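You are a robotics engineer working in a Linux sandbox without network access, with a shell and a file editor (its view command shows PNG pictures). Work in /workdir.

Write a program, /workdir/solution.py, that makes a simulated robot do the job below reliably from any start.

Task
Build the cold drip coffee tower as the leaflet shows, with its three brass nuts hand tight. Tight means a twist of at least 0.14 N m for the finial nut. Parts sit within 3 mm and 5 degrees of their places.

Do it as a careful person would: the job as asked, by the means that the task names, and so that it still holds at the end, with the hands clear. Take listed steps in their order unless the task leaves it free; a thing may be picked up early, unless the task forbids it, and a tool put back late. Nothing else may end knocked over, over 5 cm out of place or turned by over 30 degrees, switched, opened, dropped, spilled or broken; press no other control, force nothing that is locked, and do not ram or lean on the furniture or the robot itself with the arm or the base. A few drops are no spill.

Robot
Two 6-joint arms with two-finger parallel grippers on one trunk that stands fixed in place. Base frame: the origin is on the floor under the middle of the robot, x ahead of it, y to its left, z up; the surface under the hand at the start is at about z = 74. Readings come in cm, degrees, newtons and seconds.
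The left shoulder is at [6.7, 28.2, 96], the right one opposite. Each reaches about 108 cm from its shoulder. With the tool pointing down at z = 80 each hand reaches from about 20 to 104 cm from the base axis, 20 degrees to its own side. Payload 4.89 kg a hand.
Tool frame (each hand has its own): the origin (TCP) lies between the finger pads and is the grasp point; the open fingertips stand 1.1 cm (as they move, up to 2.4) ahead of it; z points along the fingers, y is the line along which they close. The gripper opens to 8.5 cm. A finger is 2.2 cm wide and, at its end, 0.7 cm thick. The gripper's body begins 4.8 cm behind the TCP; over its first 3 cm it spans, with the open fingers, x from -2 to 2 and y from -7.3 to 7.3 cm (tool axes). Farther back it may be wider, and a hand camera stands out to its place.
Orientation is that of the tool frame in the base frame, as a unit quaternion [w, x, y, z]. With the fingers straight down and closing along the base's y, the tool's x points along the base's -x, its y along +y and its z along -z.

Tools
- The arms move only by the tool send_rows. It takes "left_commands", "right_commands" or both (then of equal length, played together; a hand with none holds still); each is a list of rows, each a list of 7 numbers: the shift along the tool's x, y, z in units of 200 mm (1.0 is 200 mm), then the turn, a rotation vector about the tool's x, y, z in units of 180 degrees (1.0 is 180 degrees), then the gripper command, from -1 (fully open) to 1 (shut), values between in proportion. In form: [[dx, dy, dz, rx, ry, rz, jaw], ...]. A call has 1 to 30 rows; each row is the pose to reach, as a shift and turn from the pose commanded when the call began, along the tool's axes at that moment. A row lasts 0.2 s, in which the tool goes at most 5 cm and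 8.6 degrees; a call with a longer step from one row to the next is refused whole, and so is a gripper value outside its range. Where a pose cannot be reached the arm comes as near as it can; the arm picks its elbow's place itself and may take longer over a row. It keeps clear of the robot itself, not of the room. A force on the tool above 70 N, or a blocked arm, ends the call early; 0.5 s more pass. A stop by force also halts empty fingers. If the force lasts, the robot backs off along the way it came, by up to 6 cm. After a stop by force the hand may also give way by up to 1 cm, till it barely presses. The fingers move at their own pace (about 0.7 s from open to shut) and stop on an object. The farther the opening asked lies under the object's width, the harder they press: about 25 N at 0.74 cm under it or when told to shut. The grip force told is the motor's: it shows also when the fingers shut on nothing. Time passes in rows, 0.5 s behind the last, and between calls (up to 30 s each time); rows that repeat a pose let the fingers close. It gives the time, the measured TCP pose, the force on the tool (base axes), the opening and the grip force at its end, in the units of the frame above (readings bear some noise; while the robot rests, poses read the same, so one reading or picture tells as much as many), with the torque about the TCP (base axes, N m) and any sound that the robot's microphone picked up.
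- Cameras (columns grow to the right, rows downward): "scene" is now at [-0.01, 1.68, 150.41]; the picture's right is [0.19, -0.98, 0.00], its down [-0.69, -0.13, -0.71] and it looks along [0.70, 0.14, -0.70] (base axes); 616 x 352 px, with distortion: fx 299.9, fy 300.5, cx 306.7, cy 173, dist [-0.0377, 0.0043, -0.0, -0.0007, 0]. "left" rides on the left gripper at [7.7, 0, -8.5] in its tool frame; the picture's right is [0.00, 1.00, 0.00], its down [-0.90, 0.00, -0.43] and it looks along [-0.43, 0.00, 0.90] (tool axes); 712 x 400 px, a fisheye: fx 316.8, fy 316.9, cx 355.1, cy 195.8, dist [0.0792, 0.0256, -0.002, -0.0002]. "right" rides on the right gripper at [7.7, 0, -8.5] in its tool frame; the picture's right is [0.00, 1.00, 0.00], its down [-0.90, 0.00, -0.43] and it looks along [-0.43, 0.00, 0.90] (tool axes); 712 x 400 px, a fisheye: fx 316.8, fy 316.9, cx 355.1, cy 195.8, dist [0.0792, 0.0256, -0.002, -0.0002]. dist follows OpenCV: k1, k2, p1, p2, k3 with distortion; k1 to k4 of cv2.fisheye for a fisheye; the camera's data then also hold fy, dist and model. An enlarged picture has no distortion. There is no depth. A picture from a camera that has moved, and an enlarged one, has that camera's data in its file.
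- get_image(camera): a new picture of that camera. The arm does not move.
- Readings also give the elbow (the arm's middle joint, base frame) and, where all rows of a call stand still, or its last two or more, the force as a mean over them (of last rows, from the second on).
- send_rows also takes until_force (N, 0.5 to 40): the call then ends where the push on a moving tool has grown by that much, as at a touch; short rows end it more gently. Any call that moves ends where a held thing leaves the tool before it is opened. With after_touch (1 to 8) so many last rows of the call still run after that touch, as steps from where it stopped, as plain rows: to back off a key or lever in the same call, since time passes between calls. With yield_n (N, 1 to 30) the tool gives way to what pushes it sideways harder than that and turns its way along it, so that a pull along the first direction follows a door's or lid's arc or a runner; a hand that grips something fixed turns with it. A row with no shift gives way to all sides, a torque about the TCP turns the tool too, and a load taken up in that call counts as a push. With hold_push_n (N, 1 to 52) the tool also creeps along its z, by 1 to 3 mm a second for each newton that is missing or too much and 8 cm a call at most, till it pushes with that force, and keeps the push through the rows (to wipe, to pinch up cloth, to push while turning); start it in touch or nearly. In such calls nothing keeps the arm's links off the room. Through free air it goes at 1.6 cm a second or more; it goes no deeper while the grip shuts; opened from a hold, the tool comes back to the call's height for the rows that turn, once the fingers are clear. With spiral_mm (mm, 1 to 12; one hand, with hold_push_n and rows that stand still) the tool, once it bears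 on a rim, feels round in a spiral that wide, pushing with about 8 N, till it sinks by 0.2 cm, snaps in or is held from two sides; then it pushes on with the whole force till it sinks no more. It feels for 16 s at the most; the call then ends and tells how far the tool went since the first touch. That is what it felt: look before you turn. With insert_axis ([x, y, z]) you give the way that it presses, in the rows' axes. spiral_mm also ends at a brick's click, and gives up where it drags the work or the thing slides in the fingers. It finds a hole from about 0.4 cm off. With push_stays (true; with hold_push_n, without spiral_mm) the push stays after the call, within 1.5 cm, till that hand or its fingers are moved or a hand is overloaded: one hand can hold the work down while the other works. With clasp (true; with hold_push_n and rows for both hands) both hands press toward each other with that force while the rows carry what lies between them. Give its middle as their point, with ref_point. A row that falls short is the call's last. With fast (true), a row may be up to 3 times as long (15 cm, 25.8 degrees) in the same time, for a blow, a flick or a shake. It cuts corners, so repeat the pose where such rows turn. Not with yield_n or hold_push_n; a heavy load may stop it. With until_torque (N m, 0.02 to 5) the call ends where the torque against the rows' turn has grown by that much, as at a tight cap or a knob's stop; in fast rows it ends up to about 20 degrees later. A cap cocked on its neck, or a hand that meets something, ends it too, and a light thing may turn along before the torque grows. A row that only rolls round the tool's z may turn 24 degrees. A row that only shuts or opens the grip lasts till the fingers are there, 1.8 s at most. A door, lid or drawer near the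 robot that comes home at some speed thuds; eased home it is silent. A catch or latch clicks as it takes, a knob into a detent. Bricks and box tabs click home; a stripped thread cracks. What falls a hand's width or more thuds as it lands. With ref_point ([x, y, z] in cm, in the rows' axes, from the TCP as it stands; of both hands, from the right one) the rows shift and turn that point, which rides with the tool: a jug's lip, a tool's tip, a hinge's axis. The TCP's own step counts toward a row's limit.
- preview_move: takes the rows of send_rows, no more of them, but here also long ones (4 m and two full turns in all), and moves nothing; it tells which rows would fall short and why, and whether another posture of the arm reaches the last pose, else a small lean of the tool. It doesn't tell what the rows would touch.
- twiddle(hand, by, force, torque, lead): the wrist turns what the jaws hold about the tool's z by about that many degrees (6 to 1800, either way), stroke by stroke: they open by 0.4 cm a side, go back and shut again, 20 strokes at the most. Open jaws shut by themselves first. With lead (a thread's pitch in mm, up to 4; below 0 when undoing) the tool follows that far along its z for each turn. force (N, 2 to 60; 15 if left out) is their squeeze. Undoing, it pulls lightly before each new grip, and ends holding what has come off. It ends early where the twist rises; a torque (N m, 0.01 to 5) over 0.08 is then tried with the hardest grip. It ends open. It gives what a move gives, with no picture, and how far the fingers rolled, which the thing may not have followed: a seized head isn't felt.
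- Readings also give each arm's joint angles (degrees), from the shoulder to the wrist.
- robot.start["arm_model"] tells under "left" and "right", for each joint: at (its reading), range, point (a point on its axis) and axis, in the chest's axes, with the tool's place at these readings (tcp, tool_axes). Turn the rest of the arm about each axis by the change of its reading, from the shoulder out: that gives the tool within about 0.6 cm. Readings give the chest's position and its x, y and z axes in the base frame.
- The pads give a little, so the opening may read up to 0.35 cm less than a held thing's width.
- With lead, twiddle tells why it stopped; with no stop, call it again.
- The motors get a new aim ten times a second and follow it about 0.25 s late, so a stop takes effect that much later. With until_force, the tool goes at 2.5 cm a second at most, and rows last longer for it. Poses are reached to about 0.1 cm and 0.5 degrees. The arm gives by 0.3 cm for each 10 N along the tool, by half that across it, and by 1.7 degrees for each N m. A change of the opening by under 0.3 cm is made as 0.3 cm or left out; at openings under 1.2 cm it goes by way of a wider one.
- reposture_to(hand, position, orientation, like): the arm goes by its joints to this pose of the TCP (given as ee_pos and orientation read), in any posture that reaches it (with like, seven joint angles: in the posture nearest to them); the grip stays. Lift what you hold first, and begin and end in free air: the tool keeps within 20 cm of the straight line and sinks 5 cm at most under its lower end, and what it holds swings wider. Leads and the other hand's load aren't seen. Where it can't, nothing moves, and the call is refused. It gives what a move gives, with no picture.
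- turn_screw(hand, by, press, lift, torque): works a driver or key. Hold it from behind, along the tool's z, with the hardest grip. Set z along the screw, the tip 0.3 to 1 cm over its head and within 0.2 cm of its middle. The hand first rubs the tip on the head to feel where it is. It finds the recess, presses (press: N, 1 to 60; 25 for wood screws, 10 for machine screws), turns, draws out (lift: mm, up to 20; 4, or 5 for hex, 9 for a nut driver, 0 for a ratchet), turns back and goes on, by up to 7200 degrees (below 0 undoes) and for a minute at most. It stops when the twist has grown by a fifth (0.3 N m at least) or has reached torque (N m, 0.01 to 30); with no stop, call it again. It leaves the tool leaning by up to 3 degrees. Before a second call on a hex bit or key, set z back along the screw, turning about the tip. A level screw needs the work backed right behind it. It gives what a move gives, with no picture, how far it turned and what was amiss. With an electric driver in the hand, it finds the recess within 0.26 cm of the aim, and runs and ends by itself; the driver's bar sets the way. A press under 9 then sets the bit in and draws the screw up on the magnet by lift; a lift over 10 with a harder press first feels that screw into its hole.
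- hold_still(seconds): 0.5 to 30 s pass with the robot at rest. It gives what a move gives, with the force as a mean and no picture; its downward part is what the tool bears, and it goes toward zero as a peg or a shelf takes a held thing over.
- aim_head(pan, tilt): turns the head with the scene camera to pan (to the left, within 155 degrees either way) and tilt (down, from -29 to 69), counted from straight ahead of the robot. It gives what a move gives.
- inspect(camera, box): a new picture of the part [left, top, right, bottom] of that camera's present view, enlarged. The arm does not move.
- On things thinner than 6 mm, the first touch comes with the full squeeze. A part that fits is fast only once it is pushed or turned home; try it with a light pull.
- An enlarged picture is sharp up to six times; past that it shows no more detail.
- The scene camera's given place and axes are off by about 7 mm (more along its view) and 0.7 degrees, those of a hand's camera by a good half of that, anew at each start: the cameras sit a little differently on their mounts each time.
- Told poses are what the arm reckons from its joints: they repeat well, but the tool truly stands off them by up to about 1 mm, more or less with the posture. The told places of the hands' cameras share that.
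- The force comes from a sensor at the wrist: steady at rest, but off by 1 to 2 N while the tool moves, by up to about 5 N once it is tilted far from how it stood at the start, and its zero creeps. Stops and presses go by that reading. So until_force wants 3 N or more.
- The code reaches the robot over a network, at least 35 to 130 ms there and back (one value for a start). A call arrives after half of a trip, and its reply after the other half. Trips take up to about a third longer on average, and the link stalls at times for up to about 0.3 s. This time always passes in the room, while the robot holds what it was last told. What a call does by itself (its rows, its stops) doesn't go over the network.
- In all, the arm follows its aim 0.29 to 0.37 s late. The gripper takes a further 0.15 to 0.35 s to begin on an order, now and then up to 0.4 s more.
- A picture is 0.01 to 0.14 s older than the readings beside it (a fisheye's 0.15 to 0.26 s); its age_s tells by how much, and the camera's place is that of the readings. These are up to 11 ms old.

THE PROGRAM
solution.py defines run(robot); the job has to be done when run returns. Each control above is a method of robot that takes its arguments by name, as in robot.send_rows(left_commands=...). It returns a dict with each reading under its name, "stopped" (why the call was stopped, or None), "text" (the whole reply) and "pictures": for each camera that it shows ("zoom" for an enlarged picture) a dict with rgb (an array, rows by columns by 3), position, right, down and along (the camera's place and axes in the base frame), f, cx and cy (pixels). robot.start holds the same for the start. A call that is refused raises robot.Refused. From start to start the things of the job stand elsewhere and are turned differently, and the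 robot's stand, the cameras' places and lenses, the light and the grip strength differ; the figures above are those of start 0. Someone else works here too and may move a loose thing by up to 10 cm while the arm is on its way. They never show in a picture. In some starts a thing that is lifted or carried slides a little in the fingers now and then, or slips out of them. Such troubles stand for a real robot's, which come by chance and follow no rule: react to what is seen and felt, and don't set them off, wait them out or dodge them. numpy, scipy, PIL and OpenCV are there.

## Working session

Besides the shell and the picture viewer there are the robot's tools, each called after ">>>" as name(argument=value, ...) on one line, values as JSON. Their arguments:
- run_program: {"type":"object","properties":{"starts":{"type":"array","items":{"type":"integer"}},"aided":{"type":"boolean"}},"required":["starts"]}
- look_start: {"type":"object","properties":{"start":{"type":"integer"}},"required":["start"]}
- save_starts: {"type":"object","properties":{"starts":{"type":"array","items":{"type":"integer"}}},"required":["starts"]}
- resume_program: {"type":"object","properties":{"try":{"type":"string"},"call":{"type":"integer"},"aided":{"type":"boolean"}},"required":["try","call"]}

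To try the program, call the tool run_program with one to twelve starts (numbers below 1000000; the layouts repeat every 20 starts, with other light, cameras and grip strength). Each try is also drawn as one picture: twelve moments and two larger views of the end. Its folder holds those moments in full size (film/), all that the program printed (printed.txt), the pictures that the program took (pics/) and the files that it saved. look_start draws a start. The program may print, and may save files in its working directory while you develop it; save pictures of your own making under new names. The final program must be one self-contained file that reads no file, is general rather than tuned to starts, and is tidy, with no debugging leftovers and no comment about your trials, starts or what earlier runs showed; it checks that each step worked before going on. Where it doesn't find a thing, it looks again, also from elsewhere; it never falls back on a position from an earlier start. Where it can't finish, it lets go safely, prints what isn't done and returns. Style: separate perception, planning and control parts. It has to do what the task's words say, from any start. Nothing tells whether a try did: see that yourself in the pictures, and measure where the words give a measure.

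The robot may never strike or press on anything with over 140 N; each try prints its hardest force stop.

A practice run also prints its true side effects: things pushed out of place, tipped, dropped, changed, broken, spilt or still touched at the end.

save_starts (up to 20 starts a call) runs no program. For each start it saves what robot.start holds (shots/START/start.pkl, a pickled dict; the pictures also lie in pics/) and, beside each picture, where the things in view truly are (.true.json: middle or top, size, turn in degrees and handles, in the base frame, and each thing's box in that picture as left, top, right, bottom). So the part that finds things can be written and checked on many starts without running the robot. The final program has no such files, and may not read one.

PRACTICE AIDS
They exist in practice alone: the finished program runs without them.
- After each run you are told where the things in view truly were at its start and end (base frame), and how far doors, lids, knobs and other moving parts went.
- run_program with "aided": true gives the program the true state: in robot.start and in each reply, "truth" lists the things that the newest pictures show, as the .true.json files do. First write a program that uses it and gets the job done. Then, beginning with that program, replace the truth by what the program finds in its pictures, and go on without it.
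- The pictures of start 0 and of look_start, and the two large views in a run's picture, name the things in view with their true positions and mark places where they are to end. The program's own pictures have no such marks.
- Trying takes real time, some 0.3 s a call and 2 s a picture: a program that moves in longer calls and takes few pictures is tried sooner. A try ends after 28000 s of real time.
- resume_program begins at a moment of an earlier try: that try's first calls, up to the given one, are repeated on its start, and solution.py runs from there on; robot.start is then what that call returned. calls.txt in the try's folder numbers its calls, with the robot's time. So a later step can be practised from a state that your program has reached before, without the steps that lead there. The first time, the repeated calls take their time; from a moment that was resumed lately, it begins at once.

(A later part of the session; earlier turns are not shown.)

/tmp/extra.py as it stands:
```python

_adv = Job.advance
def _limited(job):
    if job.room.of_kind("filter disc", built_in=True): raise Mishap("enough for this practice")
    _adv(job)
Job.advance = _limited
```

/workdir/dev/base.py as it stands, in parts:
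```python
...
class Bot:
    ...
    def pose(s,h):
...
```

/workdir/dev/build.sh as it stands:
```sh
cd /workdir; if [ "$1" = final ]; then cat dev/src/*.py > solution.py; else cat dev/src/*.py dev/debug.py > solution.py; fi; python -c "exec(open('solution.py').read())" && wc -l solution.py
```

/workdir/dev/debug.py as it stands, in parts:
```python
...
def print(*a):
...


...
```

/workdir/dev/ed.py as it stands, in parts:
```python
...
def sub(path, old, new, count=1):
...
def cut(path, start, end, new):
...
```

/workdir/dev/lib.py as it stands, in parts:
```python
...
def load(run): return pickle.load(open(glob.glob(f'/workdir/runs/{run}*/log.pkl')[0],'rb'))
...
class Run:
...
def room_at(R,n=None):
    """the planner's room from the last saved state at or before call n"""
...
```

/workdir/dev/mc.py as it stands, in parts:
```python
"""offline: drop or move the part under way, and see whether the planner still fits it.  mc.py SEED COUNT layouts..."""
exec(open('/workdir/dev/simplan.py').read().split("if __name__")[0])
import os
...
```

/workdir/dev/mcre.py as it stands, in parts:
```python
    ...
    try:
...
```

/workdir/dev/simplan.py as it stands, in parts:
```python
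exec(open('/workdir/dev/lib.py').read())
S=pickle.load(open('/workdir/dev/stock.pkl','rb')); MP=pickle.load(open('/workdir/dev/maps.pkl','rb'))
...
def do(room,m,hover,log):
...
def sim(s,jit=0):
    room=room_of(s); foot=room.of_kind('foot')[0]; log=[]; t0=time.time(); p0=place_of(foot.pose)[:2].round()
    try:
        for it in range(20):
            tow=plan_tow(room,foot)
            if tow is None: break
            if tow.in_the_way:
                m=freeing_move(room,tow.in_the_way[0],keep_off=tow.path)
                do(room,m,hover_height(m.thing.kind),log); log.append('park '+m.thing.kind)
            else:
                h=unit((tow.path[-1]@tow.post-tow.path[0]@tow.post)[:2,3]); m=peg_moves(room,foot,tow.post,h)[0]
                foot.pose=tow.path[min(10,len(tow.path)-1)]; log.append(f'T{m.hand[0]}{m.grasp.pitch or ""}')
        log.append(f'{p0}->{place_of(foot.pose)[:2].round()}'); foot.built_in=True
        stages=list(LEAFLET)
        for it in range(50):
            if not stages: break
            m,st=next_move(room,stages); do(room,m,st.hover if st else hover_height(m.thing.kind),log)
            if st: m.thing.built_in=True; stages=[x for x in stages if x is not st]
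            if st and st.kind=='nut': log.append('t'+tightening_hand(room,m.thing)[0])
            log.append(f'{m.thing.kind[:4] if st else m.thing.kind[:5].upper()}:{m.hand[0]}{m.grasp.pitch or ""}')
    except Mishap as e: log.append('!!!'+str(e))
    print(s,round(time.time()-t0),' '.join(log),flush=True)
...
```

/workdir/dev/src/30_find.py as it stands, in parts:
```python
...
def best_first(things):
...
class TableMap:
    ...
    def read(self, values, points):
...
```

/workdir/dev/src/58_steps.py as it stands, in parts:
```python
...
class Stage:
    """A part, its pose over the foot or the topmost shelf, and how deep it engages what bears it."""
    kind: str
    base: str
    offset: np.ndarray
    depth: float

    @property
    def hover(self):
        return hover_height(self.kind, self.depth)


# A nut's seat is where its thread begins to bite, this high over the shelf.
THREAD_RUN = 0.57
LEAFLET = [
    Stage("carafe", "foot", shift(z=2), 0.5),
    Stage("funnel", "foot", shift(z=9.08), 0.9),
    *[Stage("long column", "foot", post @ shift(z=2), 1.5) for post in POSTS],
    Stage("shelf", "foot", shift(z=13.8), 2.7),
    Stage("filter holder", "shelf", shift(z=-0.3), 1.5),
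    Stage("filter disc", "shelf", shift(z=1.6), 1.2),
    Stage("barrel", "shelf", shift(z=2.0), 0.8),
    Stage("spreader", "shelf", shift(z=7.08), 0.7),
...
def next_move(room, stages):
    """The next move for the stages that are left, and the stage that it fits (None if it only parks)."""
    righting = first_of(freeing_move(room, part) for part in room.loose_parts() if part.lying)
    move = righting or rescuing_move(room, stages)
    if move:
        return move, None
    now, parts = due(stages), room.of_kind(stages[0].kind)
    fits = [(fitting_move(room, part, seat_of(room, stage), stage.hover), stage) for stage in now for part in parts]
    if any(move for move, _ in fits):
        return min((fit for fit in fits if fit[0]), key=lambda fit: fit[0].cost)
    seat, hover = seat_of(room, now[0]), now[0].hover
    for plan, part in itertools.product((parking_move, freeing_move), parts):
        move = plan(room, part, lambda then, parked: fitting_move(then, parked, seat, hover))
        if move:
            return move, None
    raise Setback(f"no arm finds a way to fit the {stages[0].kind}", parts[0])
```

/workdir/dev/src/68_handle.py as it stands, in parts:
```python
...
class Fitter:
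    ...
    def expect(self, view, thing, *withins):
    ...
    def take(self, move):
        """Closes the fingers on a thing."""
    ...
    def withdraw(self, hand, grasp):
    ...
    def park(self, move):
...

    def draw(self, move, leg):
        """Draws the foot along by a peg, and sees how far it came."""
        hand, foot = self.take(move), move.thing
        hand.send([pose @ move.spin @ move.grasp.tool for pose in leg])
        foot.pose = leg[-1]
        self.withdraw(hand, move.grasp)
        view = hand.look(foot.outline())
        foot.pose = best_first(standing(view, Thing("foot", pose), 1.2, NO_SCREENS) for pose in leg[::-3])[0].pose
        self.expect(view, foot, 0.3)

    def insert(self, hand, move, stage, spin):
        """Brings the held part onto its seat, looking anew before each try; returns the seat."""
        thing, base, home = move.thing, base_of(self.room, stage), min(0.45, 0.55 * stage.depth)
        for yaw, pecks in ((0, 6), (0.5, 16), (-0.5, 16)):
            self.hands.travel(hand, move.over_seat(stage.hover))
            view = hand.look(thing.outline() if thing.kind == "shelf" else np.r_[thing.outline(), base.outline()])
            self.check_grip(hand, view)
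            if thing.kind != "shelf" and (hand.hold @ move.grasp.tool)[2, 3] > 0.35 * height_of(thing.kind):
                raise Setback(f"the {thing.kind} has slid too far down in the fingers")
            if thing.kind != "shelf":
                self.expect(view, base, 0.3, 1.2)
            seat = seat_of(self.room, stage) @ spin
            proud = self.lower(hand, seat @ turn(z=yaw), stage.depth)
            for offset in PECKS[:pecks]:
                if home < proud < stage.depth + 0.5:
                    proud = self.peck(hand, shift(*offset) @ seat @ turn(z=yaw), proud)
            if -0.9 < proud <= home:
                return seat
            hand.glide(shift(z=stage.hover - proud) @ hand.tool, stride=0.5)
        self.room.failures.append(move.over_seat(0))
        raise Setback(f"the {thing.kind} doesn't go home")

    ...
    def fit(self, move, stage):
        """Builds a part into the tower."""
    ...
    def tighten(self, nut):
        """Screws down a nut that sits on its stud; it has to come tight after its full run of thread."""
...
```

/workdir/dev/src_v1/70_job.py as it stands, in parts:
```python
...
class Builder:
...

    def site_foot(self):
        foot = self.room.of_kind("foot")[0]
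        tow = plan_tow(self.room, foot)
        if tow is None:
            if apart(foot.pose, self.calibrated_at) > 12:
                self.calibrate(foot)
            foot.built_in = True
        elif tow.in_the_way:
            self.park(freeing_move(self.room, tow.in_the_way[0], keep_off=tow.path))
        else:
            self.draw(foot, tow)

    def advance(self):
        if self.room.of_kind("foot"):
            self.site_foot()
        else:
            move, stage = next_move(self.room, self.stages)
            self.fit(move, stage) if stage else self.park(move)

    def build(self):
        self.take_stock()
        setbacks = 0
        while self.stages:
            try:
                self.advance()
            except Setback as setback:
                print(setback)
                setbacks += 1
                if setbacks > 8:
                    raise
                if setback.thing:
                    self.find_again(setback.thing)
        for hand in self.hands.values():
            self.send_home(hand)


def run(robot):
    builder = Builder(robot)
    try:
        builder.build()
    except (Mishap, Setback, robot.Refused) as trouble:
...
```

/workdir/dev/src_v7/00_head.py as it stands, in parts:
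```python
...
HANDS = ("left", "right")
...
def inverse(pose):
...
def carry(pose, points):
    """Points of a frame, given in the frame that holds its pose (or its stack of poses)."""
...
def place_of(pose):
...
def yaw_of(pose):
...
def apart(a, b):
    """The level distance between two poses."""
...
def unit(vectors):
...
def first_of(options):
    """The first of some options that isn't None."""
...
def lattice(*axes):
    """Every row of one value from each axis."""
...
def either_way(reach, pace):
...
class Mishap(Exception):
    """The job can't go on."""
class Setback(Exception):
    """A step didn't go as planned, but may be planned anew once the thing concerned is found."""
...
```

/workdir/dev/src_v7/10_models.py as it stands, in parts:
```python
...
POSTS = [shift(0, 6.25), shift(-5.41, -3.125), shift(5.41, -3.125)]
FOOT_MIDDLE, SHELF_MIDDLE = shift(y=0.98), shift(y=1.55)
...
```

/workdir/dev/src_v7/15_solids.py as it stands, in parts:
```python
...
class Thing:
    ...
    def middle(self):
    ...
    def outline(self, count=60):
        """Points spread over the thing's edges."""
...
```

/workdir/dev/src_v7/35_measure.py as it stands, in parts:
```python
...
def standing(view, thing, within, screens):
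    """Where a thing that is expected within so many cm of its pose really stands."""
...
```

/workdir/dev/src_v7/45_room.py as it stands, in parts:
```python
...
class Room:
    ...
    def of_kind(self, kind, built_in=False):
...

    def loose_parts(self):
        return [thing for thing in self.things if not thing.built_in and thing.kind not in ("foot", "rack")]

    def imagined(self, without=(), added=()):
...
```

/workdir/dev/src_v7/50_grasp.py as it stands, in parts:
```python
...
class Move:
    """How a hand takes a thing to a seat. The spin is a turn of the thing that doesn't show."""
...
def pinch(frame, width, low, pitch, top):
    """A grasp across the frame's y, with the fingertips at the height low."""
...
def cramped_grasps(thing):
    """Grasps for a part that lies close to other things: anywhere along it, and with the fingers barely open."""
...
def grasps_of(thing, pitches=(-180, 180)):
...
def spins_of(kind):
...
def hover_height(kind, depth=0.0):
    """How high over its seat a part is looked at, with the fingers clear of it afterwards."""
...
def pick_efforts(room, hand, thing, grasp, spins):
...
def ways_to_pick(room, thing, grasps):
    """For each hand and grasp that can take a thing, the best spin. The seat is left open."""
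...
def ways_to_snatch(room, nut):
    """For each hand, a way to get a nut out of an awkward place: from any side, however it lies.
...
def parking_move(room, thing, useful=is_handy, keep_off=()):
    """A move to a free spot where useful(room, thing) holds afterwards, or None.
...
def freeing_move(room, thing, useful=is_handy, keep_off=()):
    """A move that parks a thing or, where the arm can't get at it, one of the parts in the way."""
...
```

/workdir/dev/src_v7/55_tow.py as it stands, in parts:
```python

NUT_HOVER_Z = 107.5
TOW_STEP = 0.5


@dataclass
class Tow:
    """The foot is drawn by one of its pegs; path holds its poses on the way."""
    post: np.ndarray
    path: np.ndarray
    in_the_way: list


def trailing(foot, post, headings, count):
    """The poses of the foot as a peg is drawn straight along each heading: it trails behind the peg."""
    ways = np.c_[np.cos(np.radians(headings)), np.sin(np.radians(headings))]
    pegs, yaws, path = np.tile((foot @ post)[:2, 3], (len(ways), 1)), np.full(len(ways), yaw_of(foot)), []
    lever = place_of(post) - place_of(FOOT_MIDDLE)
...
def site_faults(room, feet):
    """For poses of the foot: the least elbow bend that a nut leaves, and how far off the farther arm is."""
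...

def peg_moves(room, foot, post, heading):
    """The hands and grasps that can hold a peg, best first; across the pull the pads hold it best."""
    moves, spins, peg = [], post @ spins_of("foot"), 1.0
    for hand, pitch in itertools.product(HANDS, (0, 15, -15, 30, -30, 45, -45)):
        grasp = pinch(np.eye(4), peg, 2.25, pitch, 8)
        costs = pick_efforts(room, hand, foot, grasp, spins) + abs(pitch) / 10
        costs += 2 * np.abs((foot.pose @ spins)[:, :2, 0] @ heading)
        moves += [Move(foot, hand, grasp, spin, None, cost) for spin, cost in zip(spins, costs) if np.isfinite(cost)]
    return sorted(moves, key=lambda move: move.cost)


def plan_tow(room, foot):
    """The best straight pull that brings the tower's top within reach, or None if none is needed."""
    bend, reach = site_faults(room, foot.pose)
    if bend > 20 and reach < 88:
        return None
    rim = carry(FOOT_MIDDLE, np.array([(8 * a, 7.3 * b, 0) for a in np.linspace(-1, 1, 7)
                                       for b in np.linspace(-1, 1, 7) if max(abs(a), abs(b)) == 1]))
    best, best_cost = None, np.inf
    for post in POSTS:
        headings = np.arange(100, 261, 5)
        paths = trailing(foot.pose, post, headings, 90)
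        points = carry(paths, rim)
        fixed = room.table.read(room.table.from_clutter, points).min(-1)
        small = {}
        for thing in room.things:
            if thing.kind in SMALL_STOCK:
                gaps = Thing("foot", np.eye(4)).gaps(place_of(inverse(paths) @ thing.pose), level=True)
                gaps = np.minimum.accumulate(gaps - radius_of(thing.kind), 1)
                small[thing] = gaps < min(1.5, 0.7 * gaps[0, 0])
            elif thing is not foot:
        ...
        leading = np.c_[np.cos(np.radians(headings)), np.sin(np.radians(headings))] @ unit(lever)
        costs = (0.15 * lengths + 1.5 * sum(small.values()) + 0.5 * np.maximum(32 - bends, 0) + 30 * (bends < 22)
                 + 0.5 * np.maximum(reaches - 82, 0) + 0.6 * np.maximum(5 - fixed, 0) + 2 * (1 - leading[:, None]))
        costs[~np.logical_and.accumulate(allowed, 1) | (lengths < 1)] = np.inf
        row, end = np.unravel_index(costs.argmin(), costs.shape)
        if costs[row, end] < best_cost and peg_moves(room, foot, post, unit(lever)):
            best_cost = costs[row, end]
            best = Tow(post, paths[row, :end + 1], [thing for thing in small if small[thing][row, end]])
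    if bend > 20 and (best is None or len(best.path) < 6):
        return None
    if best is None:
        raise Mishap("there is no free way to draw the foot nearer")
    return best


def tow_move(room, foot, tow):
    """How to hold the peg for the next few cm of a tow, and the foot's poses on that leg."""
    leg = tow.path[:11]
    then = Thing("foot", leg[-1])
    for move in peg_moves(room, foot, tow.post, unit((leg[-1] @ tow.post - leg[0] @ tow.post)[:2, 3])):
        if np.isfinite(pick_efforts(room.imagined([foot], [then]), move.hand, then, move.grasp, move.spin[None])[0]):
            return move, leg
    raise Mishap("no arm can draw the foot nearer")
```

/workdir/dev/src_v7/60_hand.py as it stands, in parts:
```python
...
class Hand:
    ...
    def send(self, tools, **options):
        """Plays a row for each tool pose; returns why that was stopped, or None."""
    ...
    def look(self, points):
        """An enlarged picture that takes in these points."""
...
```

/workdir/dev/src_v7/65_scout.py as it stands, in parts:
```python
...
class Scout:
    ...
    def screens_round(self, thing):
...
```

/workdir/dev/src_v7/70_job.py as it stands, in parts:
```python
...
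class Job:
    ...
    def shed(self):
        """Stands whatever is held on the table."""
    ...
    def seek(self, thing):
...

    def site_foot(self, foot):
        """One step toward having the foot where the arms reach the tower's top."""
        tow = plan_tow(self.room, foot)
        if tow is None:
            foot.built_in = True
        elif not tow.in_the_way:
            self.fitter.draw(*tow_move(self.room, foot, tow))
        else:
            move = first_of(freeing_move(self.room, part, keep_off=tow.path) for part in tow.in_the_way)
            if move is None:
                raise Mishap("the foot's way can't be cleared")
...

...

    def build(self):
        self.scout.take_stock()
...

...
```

```bash
cd /workdir; sed -i 's/except Mishap as e/except (Mishap,Setback) as e/' dev/mc.py dev/mcre.py dev/simplan.py; cat > /tmp/e.py <<'E'
exec(open('/workdir/dev/ed.py').read())
sub('55_tow.py','''NUT_HOVER_Z = 107.5
TOW_STEP = 0.5
''','''NUT_HOVER_Z = 107.5
TOW_STEP = 0.5
FOOT_RIM = carry(FOOT_MIDDLE, np.array([(8 * a, 7.3 * b, 0) for a, b in lattice(*[either_way(3, 1) / 3] * 2)
                                        if max(abs(a), abs(b)) == 1]))
''')
cut('55_tow.py','def peg_moves','def plan_tow','''def is_within_reach(room, foot):
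    bend, reach = site_faults(room, foot)
    return bend > 20 and reach < 88


def peg_moves(room, foot, post, heading):
    """The hands and grasps that can hold a peg, or the column on it, best first; across the pull they hold best."""
    taken = any(apart(column.pose, foot.pose @ post) < 1 for column in room.of_kind("long column", built_in=True))
    moves, spins = [], post @ spins_of("foot")
    for hand, pitch in itertools.product(HANDS, (0, 15, -15, 30, -30, 45, -45, -55, -65)):
        grasp = pinch(np.eye(4), *((2.0, 3.0) if taken else (1.0, 2.25)), pitch, 8)
        costs = pick_efforts(room, hand, foot, grasp, spins) + abs(pitch) / 10
        costs += 2 * np.abs((foot.pose @ spins)[:, :2, 0] @ heading)
        moves += [Move(foot, hand, grasp, spin, None, cost) for spin, cost in zip(spins, costs) if np.isfinite(cost)]
    return sorted(moves, key=lambda move: move.cost)


''')
sub('55_tow.py','''    bend, reach = site_faults(room, foot.pose)
    if bend > 20 and reach < 88:
        return None
    rim = carry(FOOT_MIDDLE, np.array([(8 * a, 7.3 * b, 0) for a in np.linspace(-1, 1, 7)
                                       for b in np.linspace(-1, 1, 7) if max(abs(a), abs(b)) == 1]))
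''','''    if is_within_reach(room, foot.pose):
        return None
''')
sub('55_tow.py','carry(paths, rim)','carry(paths, FOOT_RIM)')
sub('55_tow.py','''    if bend > 20 and (best is None''','''    if site_faults(room, foot.pose)[0] > 20 and (best is None''')
cut('55_tow.py','def tow_move',None,'''def with_tower_at(room, foot, pose):
    """The room as it will be once the foot, with all that is built on it, stands in a pose."""
    tower = [thing for thing in room.things if thing.built_in or thing is foot]
    return room.imagined(tower, [replace(thing, pose=pose @ inverse(foot.pose) @ thing.pose) for thing in tower])


def drawing_move(room, foot, post, leg):
    """How a hand holds a peg while it draws the foot through the poses of a leg, or None."""
    then, there = with_tower_at(room, foot, leg[-1]), Thing("foot", leg[-1])
    moves = peg_moves(room, foot, post, unit((leg[-1] @ post - leg[0] @ post)[:2, 3]))
    return next((move for move in moves
                 if np.isfinite(pick_efforts(then, move.hand, there, move.grasp, move.spin[None])[0])), None)


def is_free_leg(room, leg):
    """Whether the foot stays on the bare table and pushes nothing as it goes through some poses."""
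    points, table = carry(leg, FOOT_RIM), room.table
    gaps = [table.read(table.from_clutter, points).min(1), table.read(table.inside, points).min(1)]
    gaps += [Thing("foot", np.eye(4)).gaps(carry(inverse(leg), thing.outline()), level=True).min(1)
             for thing in room.things if not thing.built_in]
    return all(gap.min() > min(gap[0] - 0.1, 1.0) for gap in gaps)


def shunting_move(room, part):
    """A move and its leg that draw the tower aside from a part which no arm can get at, or None."""
    foot, grasps = room.of_kind("foot", built_in=True)[0], grasps_of(part, (-45, 45)) + cramped_grasps(part)
    for count, swerve, post in itertools.product((9, 15, 21), (0, 25, -25, 50, -50, 75, -75), POSTS):
        x, y, _ = place_of(foot.pose @ post - foot.pose @ FOOT_MIDDLE)
        leg = trailing(foot.pose, post, [math.degrees(math.atan2(y, x)) + swerve], count)[0]
        if is_free_leg(room, leg) and is_within_reach(room, leg[-1]):
            move = first_of(ways_to_pick(with_tower_at(room, foot, leg[-1]), part, grasps))
            move = move and drawing_move(room, foot, post, leg)
            if move:
                return move, leg
    return None
''')
E
python /tmp/e.py; cat > /tmp/t.py <<'E'
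exec(open('/workdir/dev/mc.py').read().rsplit("if __name__",1)[0])
def attempt(name,room,stages,t):
    log=[]; t0=time.time(); at=t.middle.round(1); res='LOOP'; shunts=0
    for it in range(14):
        try:
            m,stg=next_move(room,stages); ts=m.thing; do(room,m,stg.hover if stg else hover_height(ts.kind),log)
            log.append(f'{ts.kind[:4] if stg else ts.kind[:5].upper()}:{m.hand[0]}{m.grasp.pitch or ""}')
            if stg: ts.built_in=True; stages=[x for x in stages if x is not stg]
            if t.built_in: res='ok'; break
        except Setback as e:
            sh=shunting_move(room,e.thing); shunts+=1
            if sh is None or shunts>3: res='FAIL'; break
            m,leg=sh; d=leg[-1]@inverse(leg[0])
            log.append(f'SHUNT:{m.hand[0]}{m.grasp.pitch}w{m.grasp.width:.0f}{place_of(leg[0])[:2].round()}{place_of(leg[-1])[:2].round()}')
            for x in room.things:
                if x.built_in: x.pose=d@x.pose
    print(res,name,t.kind,at,f't={time.time()-t0:.0f}',*log,flush=True)
if sys.argv[1]=='0':
    room,stages=room_at(Run(37,48)); attempt('48',room,stages,[t for t in room.loose_parts() if t.kind=='nut'][0])
for f in sorted(glob.glob('/tmp/mc_fail_*'))[int(sys.argv[1])::2]:
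    room,idx,i=pickle.load(open(f,'rb')); attempt(f[13:-4],room,[LEAFLET[j] for j in idx],room.things[i])
E
cp /tmp/t.py dev/mcre.py; export OMP_NUM_THREADS=1; python dev/mcre.py 0 > /tmp/mc1.txt 2>&1 & python dev/mcre.py 1 > /tmp/mc2.txt 2>&1; wait; cat /tmp/mc1.txt /tmp/mc2.txt
```

```text
FAIL 48 nut [ 84.2 -13.3  75.1] t=11
FAIL 0_14_2213 nut [67.1 12.8 75.3] t=7 nut:l15 nut:l15
FAIL 13_20_9354 lid [86.2 16.1 75.5] t=2
ok 15_19_855 lid [88.5 -7.8 75.5] t=2 SHUNT:l45w2[75.  9.][73. 13.] LID:r-105 lid:l30
ok 3_10_6551 studded column [ 77.  -11.9  75. ] t=4 stud:r stud:r SHUNT:l45w2[73. -1.][69.  1.] STUDD:r65 STUDD:r-45 stud:r
FAIL 9_16_4125 nut [71.3  2.  75.1] t=2
FAIL 0_14_5985 nut [67.3 15.3 75.1] t=9 nut:l15 nut:l15
ok 15_10_7000 studded column [75.2 -2.7 75. ] t=9 stud:r stud:r15 SHUNT:l45w2[75.  9.][73. 13.] STUDD:r-65 STUDD:r-45 stud:r30
ok 18_7_5231 filter disc [ 87.7 -10.3  75.2] t=7 SHUNT:r45w2[74. -4.][71. -7.] FILTE:r120 filt:l15
ok 8_21_6278 nut [83.9 -3.7 75.1] t=6 SHUNT:r45w2[74. -8.][ 72. -12.] NUT:l-45 NUT:l-45 nut:l30
```

```bash
cd /workdir; cat > /tmp/t.py <<'E'
exec(open('/workdir/dev/mc.py').read().rsplit("if __name__",1)[0])
def why(name,room,part):
    foot=room.of_kind('foot',built_in=True)[0]; grasps=grasps_of(part,(-45,45))+cramped_grasps(part)
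    print(name,part.kind,part.middle.round(1),'foot',place_of(foot.pose).round(1),round(yaw_of(foot.pose)),[(t.kind,t.middle[:2].round()) for t in room.things if not t.built_in and apart(t.pose,foot.pose)<26 and t is not part])
    for post in POSTS:
      for swerve in (0,25,-25,50,-50,75,-75):
        x,y,_=place_of(foot.pose@post-foot.pose@FOOT_MIDDLE); h=math.degrees(math.atan2(y,x))+swerve; row=[]
        for count in (9,15,21):
            leg=trailing(foot.pose,post,[h],count)[0]; then=with_tower_at(room,foot,leg[-1])
            row.append('.F'[int(is_free_leg(room,leg))]+'.R'[int(is_within_reach(room,leg[-1]))]+'.P'[first_of(ways_to_pick(then,part,grasps)) is not None]+'.S'[part.kind=='nut' and first_of(ways_to_snatch(then,part)) is not None]+'.D'[drawing_move(room,foot,post,leg) is not None])
        print('  ',round(h%360),*row,end=' |')
      print()
room,stages=room_at(Run(37,48)); why('48',room,[t for t in room.loose_parts() if t.kind=='nut'][0])
for n in ('0_14_2213','13_20_9354','9_16_4125'):
    room,idx,i=pickle.load(open(f'/tmp/mc_fail_{n}.pkl','rb')); why(n,room,room.things[i])
E
python /tmp/t.py
```

```text
48 nut [ 84.2 -13.3  75.1] foot [74.1 -8.  74. ] -101 [('rack', array([ 83., -32.])), ('valve', array([ 68., -32.])), ('water glass', array([79., 10.])), ('lid', array([67., 13.]))]
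   349 ..... ..... ..... |   14 ..... ..... ..... |   324 ..... ..... ..... |   39 ..... ..... ...S. |   299 .R... ..... ..... |   64 ...S. ...S. ...S. |   274 .R... ..... ..... |
   116 FR.S. FRPS. .RPS. |   141 FR.S. FR.S. FRPS. |   91 FR.S. FRPS. ..PS. |   166 FR.S. FR.S. .R.S. |   66 FR.S. F..S. ..PS. |   191 FR.S. FR.S. .R.S. |   41 FR... F..S. ...S. |
   222 FR.SD FR.SD .R.SD |   247 FR.SD FR.SD .R.SD |   197 FR.SD FR.SD .R.SD |   272 FR..D FR..D ...SD |   172 FR.SD FR.SD .R.SD |   297 .R..D ....D ....D |   147 FR.SD FR.SD .R.SD |
0_14_2213 nut [67.1 12.8 75.3] foot [74.5 11.5 74. ] -96 [('nut', array([64.,  6.])), ('nut', array([66., 27.])), ('valve', array([73., -1.])), ('water glass', array([86., -7.])), ('lid', array([63., -7.]))]
   354 F.PS. F.PS. F.PS. |   19 F.PS. F.PS. F.PS. |   329 ..PS. ..PS. ..PS. |   44 F.PS. F.PS. F.PS. |   304 ..PS. ..PS. ..PS. |   69 F.PS. F.PS. F.PS. |   279 .RPS. ..PS. ..PS. |
   121 .R..D ....D ....D |   146 .R..D .R..D .R..D |   96 ....D ....D ....D |   171 .R..D .R..D .R..D |   71 ....D ...SD ..PSD |   196 .R..D .R..D .R..D |   46 F.PSD F.PSD F.PSD |
   227 .R..D .R..D .R..D |   252 .R... .R... .RPSD |   202 .R..D .R..D .R..D |   277 .R... .RPS. .RPS. |   177 .R..D .R..D .R..D |   302 .RPSD ..PS. ..PS. |   152 .R..D .R..D .R..D |
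13_20_9354 lid [86.2 16.1 75.5] foot [71.5 20.3 74. ] 109 []
   199 .RP.D .RP.D .RP.D |   224 .R..D .RP.D .RP.D |   174 .RP.D .RP.D .RP.D |   249 .R..D .R..D .RP.D |   149 ..P.D .RP.D .RP.D |   274 F...D FR..D FR..D |   124 F.P.D F.P.D ..P.D |
   326 F...D ....D ....D |   351 ....D ..... ..... |   301 F...D F...D ....D |   16 ..... ..... ..... |   276 F...D FR..D FR..D |   41 ..... ..... ..... |   251 F...D FR..D FR..D |
   71 F.P.D F.P.D ..P.D |   96 F.P.D F.P.D ..P.D |   46 F.P.D F...D F.P.D |   121 F.P.D ..P.D ..P.D |   21 F...D ....D ....D |   146 ..P.D ..P.D ..P.D |   356 F...D ....D ....D |
9_16_4125 nut [71.3  2.  75.1] foot [73.8 10.9 74. ] -102 [('valve', array([81., -3.])), ('lid', array([66., 27.]))]
   348 F..S. F..S. F.PS. |   13 F..S. F..S. F.PS. |   323 ..... ...S. ...S. |   38 F..S. F..S. F.PS. |   298 ..... ..... ..... |   63 F..S. F.PS. F.PS. |   273 .R... ..... ..... |
   115 .R.SD .RPSD ..PS. |   140 FR.SD .RPSD .RPSD |   90 F..SD ..PSD ..PSD |   165 FR.SD FR.SD .RPSD |   65 F..SD F.PSD F.PSD |   190 .R..D .R..D .R.SD |   40 F..SD F.PSD F.PSD |
   221 .R..D .R..D .R..D |   246 .R..D .R..D .R..D |   196 .R..D .R..D .R..D |   271 .R..D .R..D .R..D |   171 .R..D .R..D .R.SD |   296 .R..D ....D ....D |   146 FR..D .R.SD .RPSD |
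```

```bash
cd /workdir; cat > /tmp/e.py <<'E'
exec(open('/workdir/dev/ed.py').read())
cut('55_tow.py','def is_within_reach','def peg_moves','')
sub('55_tow.py','''    if is_within_reach(room, foot.pose):
''','''    bend, reach = site_faults(room, foot.pose)
    if bend > LEAST_BEND and reach < 88:
''')
sub('55_tow.py','if site_faults(room, foot.pose)[0] > 20 and','if bend > LEAST_BEND and')
sub('55_tow.py','NUT_HOVER_Z = 107.5\n','NUT_HOVER_Z, LEAST_BEND = 107.5, 20\n')
cut('55_tow.py','def shunting_move',None,'''def shunting_move(room, part):
    """A move and its leg that draw the tower aside from a part which no arm can get at, or None."""
    foot = room.of_kind("foot", built_in=True)[0]
    for count, swerve, post in itertools.product((9, 15, 21), (0, 25, -25, 50, -50, 75, -75), POSTS):
        x, y, _ = place_of(foot.pose @ post - foot.pose @ FOOT_MIDDLE)
        leg = trailing(foot.pose, post, [math.degrees(math.atan2(y, x)) + swerve], count)[0]
        if is_free_leg(room, leg) and site_faults(room, leg[-1])[0] > LEAST_BEND:
            move = drawing_move(room, foot, post, leg)
            if move and parking_move(with_tower_at(room, foot, leg[-1]), part):
                return move, leg
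    return None
''')
E
python /tmp/e.py;  export OMP_NUM_THREADS=1; python dev/mcre.py 0 > /tmp/mc1.txt 2>&1 & python dev/mcre.py 1 > /tmp/mc2.txt 2>&1; wait; cat /tmp/mc1.txt /tmp/mc2.txt
```

```text
ok 48 nut [ 84.2 -13.3  75.1] t=8 SHUNT:r45w2[74. -8.][ 71. -11.] NUT:l NUT:l nut:l15
ok 0_14_2213 nut [67.1 12.8 75.3] t=8 nut:l15 nut:l15 SHUNT:l45w2[75. 11.][76. 14.] nut:l15
ok 13_20_9354 lid [86.2 16.1 75.5] t=3 SHUNT:l45w2[72. 20.][73. 24.] LID:r-105 lid:l30
ok 15_19_855 lid [88.5 -7.8 75.5] t=3 SHUNT:l45w2[75.  9.][73. 13.] LID:r-105 lid:l30
ok 3_10_6551 studded column [ 77.  -11.9  75. ] t=5 stud:r stud:r SHUNT:l45w2[73. -1.][69.  1.] STUDD:r65 STUDD:r-45 stud:r
ok 9_16_4125 nut [71.3  2.  75.1] t=4 SHUNT:l45w2[74. 11.][71. 14.] NUT:r nut:r15
ok 0_14_5985 nut [67.3 15.3 75.1] t=11 nut:l15 nut:l15 SHUNT:l45w2[75. 11.][76. 14.] NUT:l nut:l15
ok 15_10_7000 studded column [75.2 -2.7 75. ] t=10 stud:r stud:r15 SHUNT:l45w2[75.  9.][73. 13.] STUDD:r-65 STUDD:r-45 stud:r30
ok 18_7_5231 filter disc [ 87.7 -10.3  75.2] t=8 SHUNT:r45w2[74. -4.][71. -7.] FILTE:r120 filt:l15
ok 8_21_6278 nut [83.9 -3.7 75.1] t=7 SHUNT:l45w2[74. -8.][72. -5.] NUT:r nut:r15
```

```bash
cd /workdir; cat > /tmp/e.py <<'E'
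exec(open('/workdir/dev/ed.py').read())
cut('55_tow.py','def with_tower_at','def is_free_leg','''def with_tower_at(room, pose):
    """The room as it will be once the foot, with all that is built on it, stands in a pose."""
    then = room.imagined(room.tower(), map(replace, room.tower()))
    then.move_tower(pose)
    return then


def drawing_move(room, post, leg):
    """How a hand holds a peg while it draws the foot through the poses of a leg, or None."""
    then = with_tower_at(room, leg[-1])
    moves = peg_moves(room, room.foot, post, unit((leg[-1] @ post - leg[0] @ post)[:2, 3]))
    return next((move for move in moves
                 if np.isfinite(pick_efforts(then, move.hand, then.foot, move.grasp, move.spin[None])[0])), None)


''')
cut('55_tow.py','def shunting_move',None,'''def shunting_move(room, part):
    """A move and its leg that draw the tower aside from a part which no arm can get at, or None."""
    foot = room.foot.pose
    for count, swerve, post in itertools.product((9, 15, 21), (0, 25, -25, 50, -50, 75, -75), POSTS):
        x, y, _ = place_of(foot @ post - foot @ FOOT_MIDDLE)
        leg = trailing(foot, post, [math.degrees(math.atan2(y, x)) + swerve], count)[0]
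        if is_free_leg(room, leg) and site_faults(room, leg[-1])[0] > LEAST_BEND:
            move = drawing_move(room, post, leg)
            if move and parking_move(with_tower_at(room, leg[-1]), part):
                return move, leg
    return None
''')
sub('45_room.py','''    def loose_parts(self):
''','''    @property
    def foot(self):
        return next(thing for thing in self.things if thing.kind == "foot")

    def tower(self):
        return [thing for thing in self.things if thing.built_in or thing.kind == "foot"]

    def move_tower(self, pose):
        """Notes that the foot stands in this pose now, with all that is built on it."""
        change = pose @ inverse(self.foot.pose)
        for thing in self.tower():
            thing.pose = change @ thing.pose

    def loose_parts(self):
''')
cut('68_handle.py','    def draw(','    def insert(','''    def draw(self, move, leg):
        """Draws the foot along by a peg or a column, and sees how far it came."""
        hand, foot = self.take(move), move.thing
        hand.send([pose @ move.spin @ move.grasp.tool for pose in leg])
        self.room.move_tower(leg[-1])
        self.withdraw(hand, move.grasp)
        view, screens = hand.look(foot.outline()), self.scout.screens_round(foot)
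        self.room.move_tower(best_first(standing(view, Thing("foot", pose), 1.2, screens) for pose in leg[::-3])[0].pose)
        self.expect(view, foot, 0.3)

''')
sub('58_steps.py','''    raise Setback(f"no arm finds a way to fit the {stages[0].kind}", parts[0])''','''    return None, None''')
sub('58_steps.py','''"""The next move for the stages that are left, and the stage that it fits (None if it only parks)."""''','''"""The next move for the stages that are left, if there is one, and the stage that it fits, unless it parks."""''')
cut('70_job.py','    def site_foot','    def build','''    def site_foot(self):
        """One step toward having the foot where the arms reach the tower's top."""
        tow = plan_tow(self.room, self.room.foot)
        if tow is None:
            self.room.foot.built_in = True
            return
        if tow.in_the_way:
            move = first_of(freeing_move(self.room, part, keep_off=tow.path) for part in tow.in_the_way)
        else:
            move = drawing_move(self.room, tow.post, tow.leg)
        if move is None:
            raise Mishap("no arm can draw the foot nearer")
        if tow.in_the_way:
            self.fitter.park(move)
        else:
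            self.fitter.draw(move, tow.leg)

    def work_on_stage(self):
        """Fits the next part, or makes that possible."""
        move, stage = next_move(self.room, self.stages)
        if stage:
            self.stage_of[move.thing] = stage
            self.fitter.fit(move, stage)
        elif move:
            self.fitter.park(move)
        else:
            part = self.room.of_kind(self.stages[0].kind)[0]
            shunt = shunting_move(self.room, part)
            if shunt:
                self.fitter.draw(*shunt)
            raise Setback(f"no arm found a way to fit the {part.kind}", part)

    def advance(self):
        self.shed()
        slack = [nut for nut in self.room.of_kind("nut", built_in=True) if not nut.tight]
        if self.lost:
            self.seek(self.lost[0])
            del self.lost[0]
        elif not self.room.foot.built_in:
            self.site_foot()
        elif slack:
            self.fitter.tighten(slack[0])
        else:
            self.work_on_stage()

''')
sub('55_tow.py','''    in_the_way: list
''','''    in_the_way: list

    @property
    def leg(self):
        """The part of the way that is gone before the next look."""
        return self.path[:11]
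''')
E
python /tmp/e.py; python - <<'E'
import re
s=open('/workdir/dev/lib.py').read()
s+='''
_next_move=next_move
def next_move(room,stages):
    m,st=_next_move(room,stages)
    if m is None: raise Setback('no way '+stages[0].kind,room.of_kind(stages[0].kind)[0])
    return m,st
'''
open('/workdir/dev/lib.py','w').write(s)
s=open('/workdir/dev/simplan.py').read()
s=s.replace("m=peg_moves(room,foot,tow.post,h)[0]","m=drawing_move(room,tow.post,tow.leg)")
open('/workdir/dev/simplan.py','w').write(s)
E
cp /tmp/all.txt /tmp/all_old.txt; bash dev/simall.sh > /tmp/all.txt; diff <(cut -d' ' -f1,3- /tmp/all_old.txt) <(cut -d' ' -f1,3- /tmp/all.txt) | cut -c1-330; grep -c '!!!\|NOROUTE' /tmp/all.txt
```

```text
0
```

```bash
cd /workdir; python dev/mkresume.py 037 48 -1; python dev/mkresume.py 040 61 -1; python dev/mkresume.py 037 48 653
```

```text
[48, 66, 81, 90, 99, 108, 117, 117, 133, 149, 167, 174, 187, 202, 217, 235, 251, 268, 283, 300, 315, 330, 345, 361, 377, 392, 408, 424, 443, 451, 465, 473, 488, 506, 572, 589, 653]
[48, 66, 76, 85, 95, 95, 111, 127, 144, 160, 176, 186, 199, 216, 232, 248, 263, 279, 295, 311, 327, 346, 362, 427, 443, 508]
2642 solution.py
```

>>> resume_program(try="037_start48", call=653)

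```text
start 48: the program ran to its end; ended at 2357 s after 202 calls; force stops 0; side effects: none; picture: runs/041_start48/film.png
truly, at the start (base frame, cm): tower foot middle [87.7, 3.8, 75.7], turned -90.0 degrees; long column middle [85.6, -27.2, 82.2], turned -87.0 degrees; studded column middle [79.6, -27.5, 81.2], turned -87.0 degrees; long column middle [85.9, -32.4, 82.2], turned -87.0 degrees; studded column middle [79.9, -32.7, 81.2], turned -87.0 degrees; long column middle [86.2, -37.5, 82.2], turned -87.0 degrees; studded column middle [80.3, -37.9, 81.2], turned -87.0 degrees; tower shelf middle [67.0, 31.6, 75.5], turned -97.0 degrees; tower shelf middle [85.2, 24.0, 76.0], turned -160.0 degrees; carafe middle [90.4, 41.2, 78.0], turned 25.0 degrees; carafe funnel middle [79.4, 39.5, 75.0], turned 145.0 degrees; filter holder middle [63.7, 46.0, 75.5], turned 104.0 degrees; filter disc middle [65.9, 3.6, 75.1], turned -168.0 degrees; amber grounds barrel middle [73.3, -45.4, 76.9], turned -82.0 degrees; drip spreader middle [104.9, -8.0, 74.8], turned 1.0 degrees; drip valve middle [68.5, -32.1, 75.7], turned 109.0 degrees
truly, at the end (base frame, cm): tower foot middle [72.6, -10.5, 75.7], turned -100.0 degrees; long column middle [67.6, -15.1, 83.2], turned -10.0 degrees; studded column middle [69.6, -4.5, 95.2], turned 79.0 degrees; long column middle [69.6, -4.5, 83.2], turned -11.0 degrees; studded column middle [77.8, -11.5, 95.2], turned -6.0 degrees; long column middle [77.8, -11.5, 83.2], turned -10.0 degrees; studded column middle [67.6, -15.1, 95.2], turned -9.0 degrees; tower shelf middle [73.2, -10.7, 99.6], turned -100.0 degrees; tower shelf middle [73.2, -10.6, 88.4], turned -100.0 degrees; carafe middle [71.8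, -10.3, 80.0], turned -17.0 degrees; carafe funnel middle [71.9, -10.3, 84.1], turned 103.0 degrees; filter holder middle [71.7, -10.3, 89.0], turned 73.0 degrees; filter disc middle [71.6, -10.3, 90.5], turned -178.0 degrees; amber grounds barrel middle [71.7, -10.3, 92.7], turned -56.0 degrees; drip spreader middle [71.7, -10.3, 95.7], turned 20.0 degrees; drip valve middle [71.7, -10.4, 100.5], turned 99.0 degrees
662 Setback: no arm found a way to fit the nut
855 The tower stands, with its three nuts tight.
```

```bash
cd /workdir; cut -c1-200 runs/041_start48/debug.txt | head -70
```

```text
[653] TOW from [74.07 -8.05 74.  ] to [ 71.11 -10.73  74.  ]
   see#655 foot* at [74.07 -7.91 74.  ] moved [-0.01  0.13 -0.  ] rot [-0.    0.   -0.35] score 0.52
   feel#657 free off [0.02 0.05 0.05] F [-2.  -4.  -1.7] T [ 0.63 -0.18 -0.12]
   grip 0.90 -> 2.01 45N F [-2.4 -3.4 -1.4]
   see#662 foot at [ 71.68 -10.28  74.  ] moved [ 0.57  0.45 -0.  ] rot [-0.    0.    0.03] score 0.61
   see#662 foot at [ 71.68 -10.27  74.  ] moved [-0.54 -0.54 -0.  ] rot [-0.    0.    0.01] score 0.65
   see#662 foot at [72.13 -7.88 74.  ] moved [-1.21  0.83 -0.  ] rot [ 0.    0.   -0.03] score 0.35
   see#662 foot* at [ 71.68 -10.27  74.  ] moved [-0.   -0.01 -0.  ] rot [-0.  0.  0.] score 0.66
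!! Setback: no arm found a way to fit the nut
   search nut from [ 85.51 -13.29  75.08]
   strayed nut [666, 670, 673] cpu=11 ['at [ 84.37 -13.25  75.09] tilt 90 score 0.28', 'at [ 84.21 -13.41  75.09] tilt 90 score 0.28', 'at [ 84.37 -13.71  75.09] tilt 90 score 0.27']
   see#677 nut at [ 84.49 -14.35  75.09] moved [0.25 0.2  0.  ] rot [-0.    0.    7.44] score 0.66
   tumbled#677 at [ 84.22 -13.33  75.09] tilt 90 score 0.88
[677 t=1874 cpu=12] PARK nut right pitch 0 from [ 85.52 -13.31  75.09] to [ 71.2  -26.    73.98]
   see#679 nut at [ 85.57 -13.32  75.09] moved [ 0.05 -0.01 -0.  ] rot [0.   0.   0.12] score 0.93
   feel#681 free off [-0.   -0.04  0.04] F [-0.5 -3.4 -0.8] T [ 0.51  0.   -0.12]
   grip 1.30 -> 2.73 45N F [-0.9 -3.4 -0.6]
   carry#685 t=1901.3 [ 85. -16. 107.] [ 71. -26. 107.] [ 71. -26.  81.]
   held#686 nut slip [-0.05  0.   -0.02  0.    0.07 -0.  ] score 0.28
   feel#688 free off [0.03 0.04 0.01] F [-0.4 -1.5 -0.1] T [ 0.24 -0.08  0.01]
   feel#690 touch off [0.05 0.06 2.6 ] F [-0.1 -1.8  1. ] T [ 0.29 -0.04  0.01]
   proud 0.60 side [0.06 0.05]
   see#693 nut at [ 71.44 -25.34  73.98] moved [0.24 0.66 0.  ] rot [0. 0. 0.] score 0.44
   tumbled#693 at [ 71.83 -25.61  75.09] tilt 90 score 0.87
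[693 t=1913 cpu=14] PARK nut right pitch -60 from [ 71.45 -24.37  75.09] to [ 67.7  -26.    75.09]
   see#695 nut at [ 71.42 -24.36  75.09] moved [-0.02  0.01  0.  ] rot [-0.   -0.   -1.29] score 0.99
   feel#697 free off [-0.01 -0.04  0.08] F [-0.8 -3.3 -1. ] T [ 0.53 -0.04 -0.12]
   grip 1.10 -> 2.13 43N F [-0.8 -3.6 -0.8]
   carry#700 t=1940.3 [ 72. -28.  83.] [ 66. -26.  83.] [ 66. -26.  81.]
   held#701 nut slip [0.02 0.03 0.01 0.   0.28 0.04] score 0.97
   feel#703 free off [-0.08  0.02 -0.01] F [-3.3 -0.9 -1.6] T [ 0.12 -0.45  0.08]
   feel#705 touch off [ 0.01 -0.    2.02] F [-2.5 -0.9 -0.5] T [ 0.15 -0.4   0.09]
   proud 0.02 side [0.02 0.  ]
   see#708 nut at [ 67.82 -25.99  75.09] moved [0.12 0.01 0.  ] rot [ 0.    0.   -0.16] score 0.98
[708 t=1953 cpu=15] PARK nut right pitch -45 from [ 67.82 -25.99  75.09] to [ 66.4  -26.    73.98]
   see#710 nut at [ 67.71 -26.02  75.09] moved [-0.11 -0.03  0.  ] rot [-0.    0.   -0.08] score 1.00
   feel#712 free off [-0.02 -0.05  0.08] F [-4.1  0.  -1.6] T [ 0.02 -0.53  0.02]
   grip 1.10 -> 2.13 44N F [-4.4 -0.2 -1.6]
   carry#716 t=1978.1 [ 62. -26.  81.] [ 65. -25.  81.]
   held#717 nut slip [ 0.15  0.   -0.   -0.    0.22 -0.01] score 1.00
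   feel#719 free off [ 0.02 -0.05 -0.05] F [-3.6  0.3 -1.7] T [-0.05 -0.45  0.13]
   feel#721 touch off [0.05 0.01 2.19] F [-3.9  0.5 -1. ] T [-0.06 -0.47  0.12]
   proud 0.20 side [0.05 0.01]
   see#724 nut at [ 66.47 -26.02  73.98] moved [ 0.07 -0.02  0.  ] rot [0. 0. 0.] score 1.00
[724 t=1990 cpu=16] FIT nut right pitch 15 from [ 66.47 -26.02  73.98] to [ 77.89 -11.46 100.77]
   see#727 nut at [ 66.49 -25.99  73.98] moved [0.02 0.03 0.  ] rot [-0. -0.  0.] score 0.98
   feel#729 free off [ 0.1  -0.01  0.03] F [-2.  -1.1 -0.2] T [ 0.15 -0.26  0.08]
   grip 1.10 -> 2.13 40N F [-1.9 -0.9 -0.3]
   carry#732 t=2018.8 [ 66. -26. 106.] [ 77. -15. 106.] [ 77. -15. 108.] [ 78. -12. 108.]
   held#733 nut slip [ 0.1  -0.01  0.38  0.   -0.08 -0.  ] score 0.84
   see#733 shelf* at [ 71.63 -10.31  99.  ] moved [-0.1   0.02 -0.  ] rot [-0.    0.   -0.73] score 0.89
   feel#735 free off [ 0.03  0.   -0.05] F [-2.  -1.4 -1.2] T [ 0.23 -0.27  0.05]
   feel#737 touch off [-0.06  0.02  2.44] F [-1.9 -1.   0. ] T [ 0.19 -0.28  0.03]
   proud 0.43 side [-0.09  0.02]
   feel#739 touch off [0.07 0.02 1.83] F [-1.6 -0.7 -0.6] T [ 0.28 -0.18  0.04]
   peck -0.17 at [ 77.94 -11.49 100.6 ]
   see#742 nut* at [ 77.72 -11.45 100.77] moved [-0.04  0.06  0.  ] rot [ 0. -0.  0.] score 0.97
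[742 t=2037] TIGHTEN [ 77.72 -11.45 100.77]
   see#744 nut* at [ 77.71 -11.47 100.77] moved [-0.02 -0.02  0.  ] rot [0. 0. 0.] score 0.97
   feel#748 free off [ 0.06 -0.01  0.02] F [-0.6 -1.4 -0.2] T [ 0.22 -0.08  0.02]
   grip 1.10 -> 2.16 45N F [-0.6 -1.2  0. ]
   stroke#751 259 False at [ 77.78 -11.42 103.34] F [-1.  -0.8  8. ] T [ 0.27 -0.13  0.02]
   feel#754 free off [-0.04 -0.07 -0.04] F [-0.5 -1.6 -0.8] T [ 0.24 -0.06  0.  ]
   grip 1.10 -> 2.16 45N F [-0.5 -1.3 -0.5]
   stroke#757 518 False at [ 77.73 -11.47 103.23] F [-0.6 -1.6 10.5] T [ 0.22 -0.02  0.03]
   feel#760 free off [ 0.   -0.01  0.01] F [-1.  -1.7 -1. ] T [ 0.25 -0.13  0.  ]
   grip 1.10 -> 2.19 45N F [-0.6 -1.4 -0.6]
   stroke#763 777 False at [ 77.69 -11.48 103.31] F [-0.8 -1.8 10.5] T [0.28 0.05 0.03]
   feel#766 free off [-0.04  0.01  0.02] F [-0.7 -1.7 -1. ] T [ 0.26 -0.09  0.  ]
   grip 1.10 -> 2.13 44N F [-0.6 -1.5 -0.7]
```

```bash
cd /workdir; bash dev/build.sh; rm -rf dev/src_v8; cp -r dev/src dev/src_v8
```

```text
2642 solution.py
```

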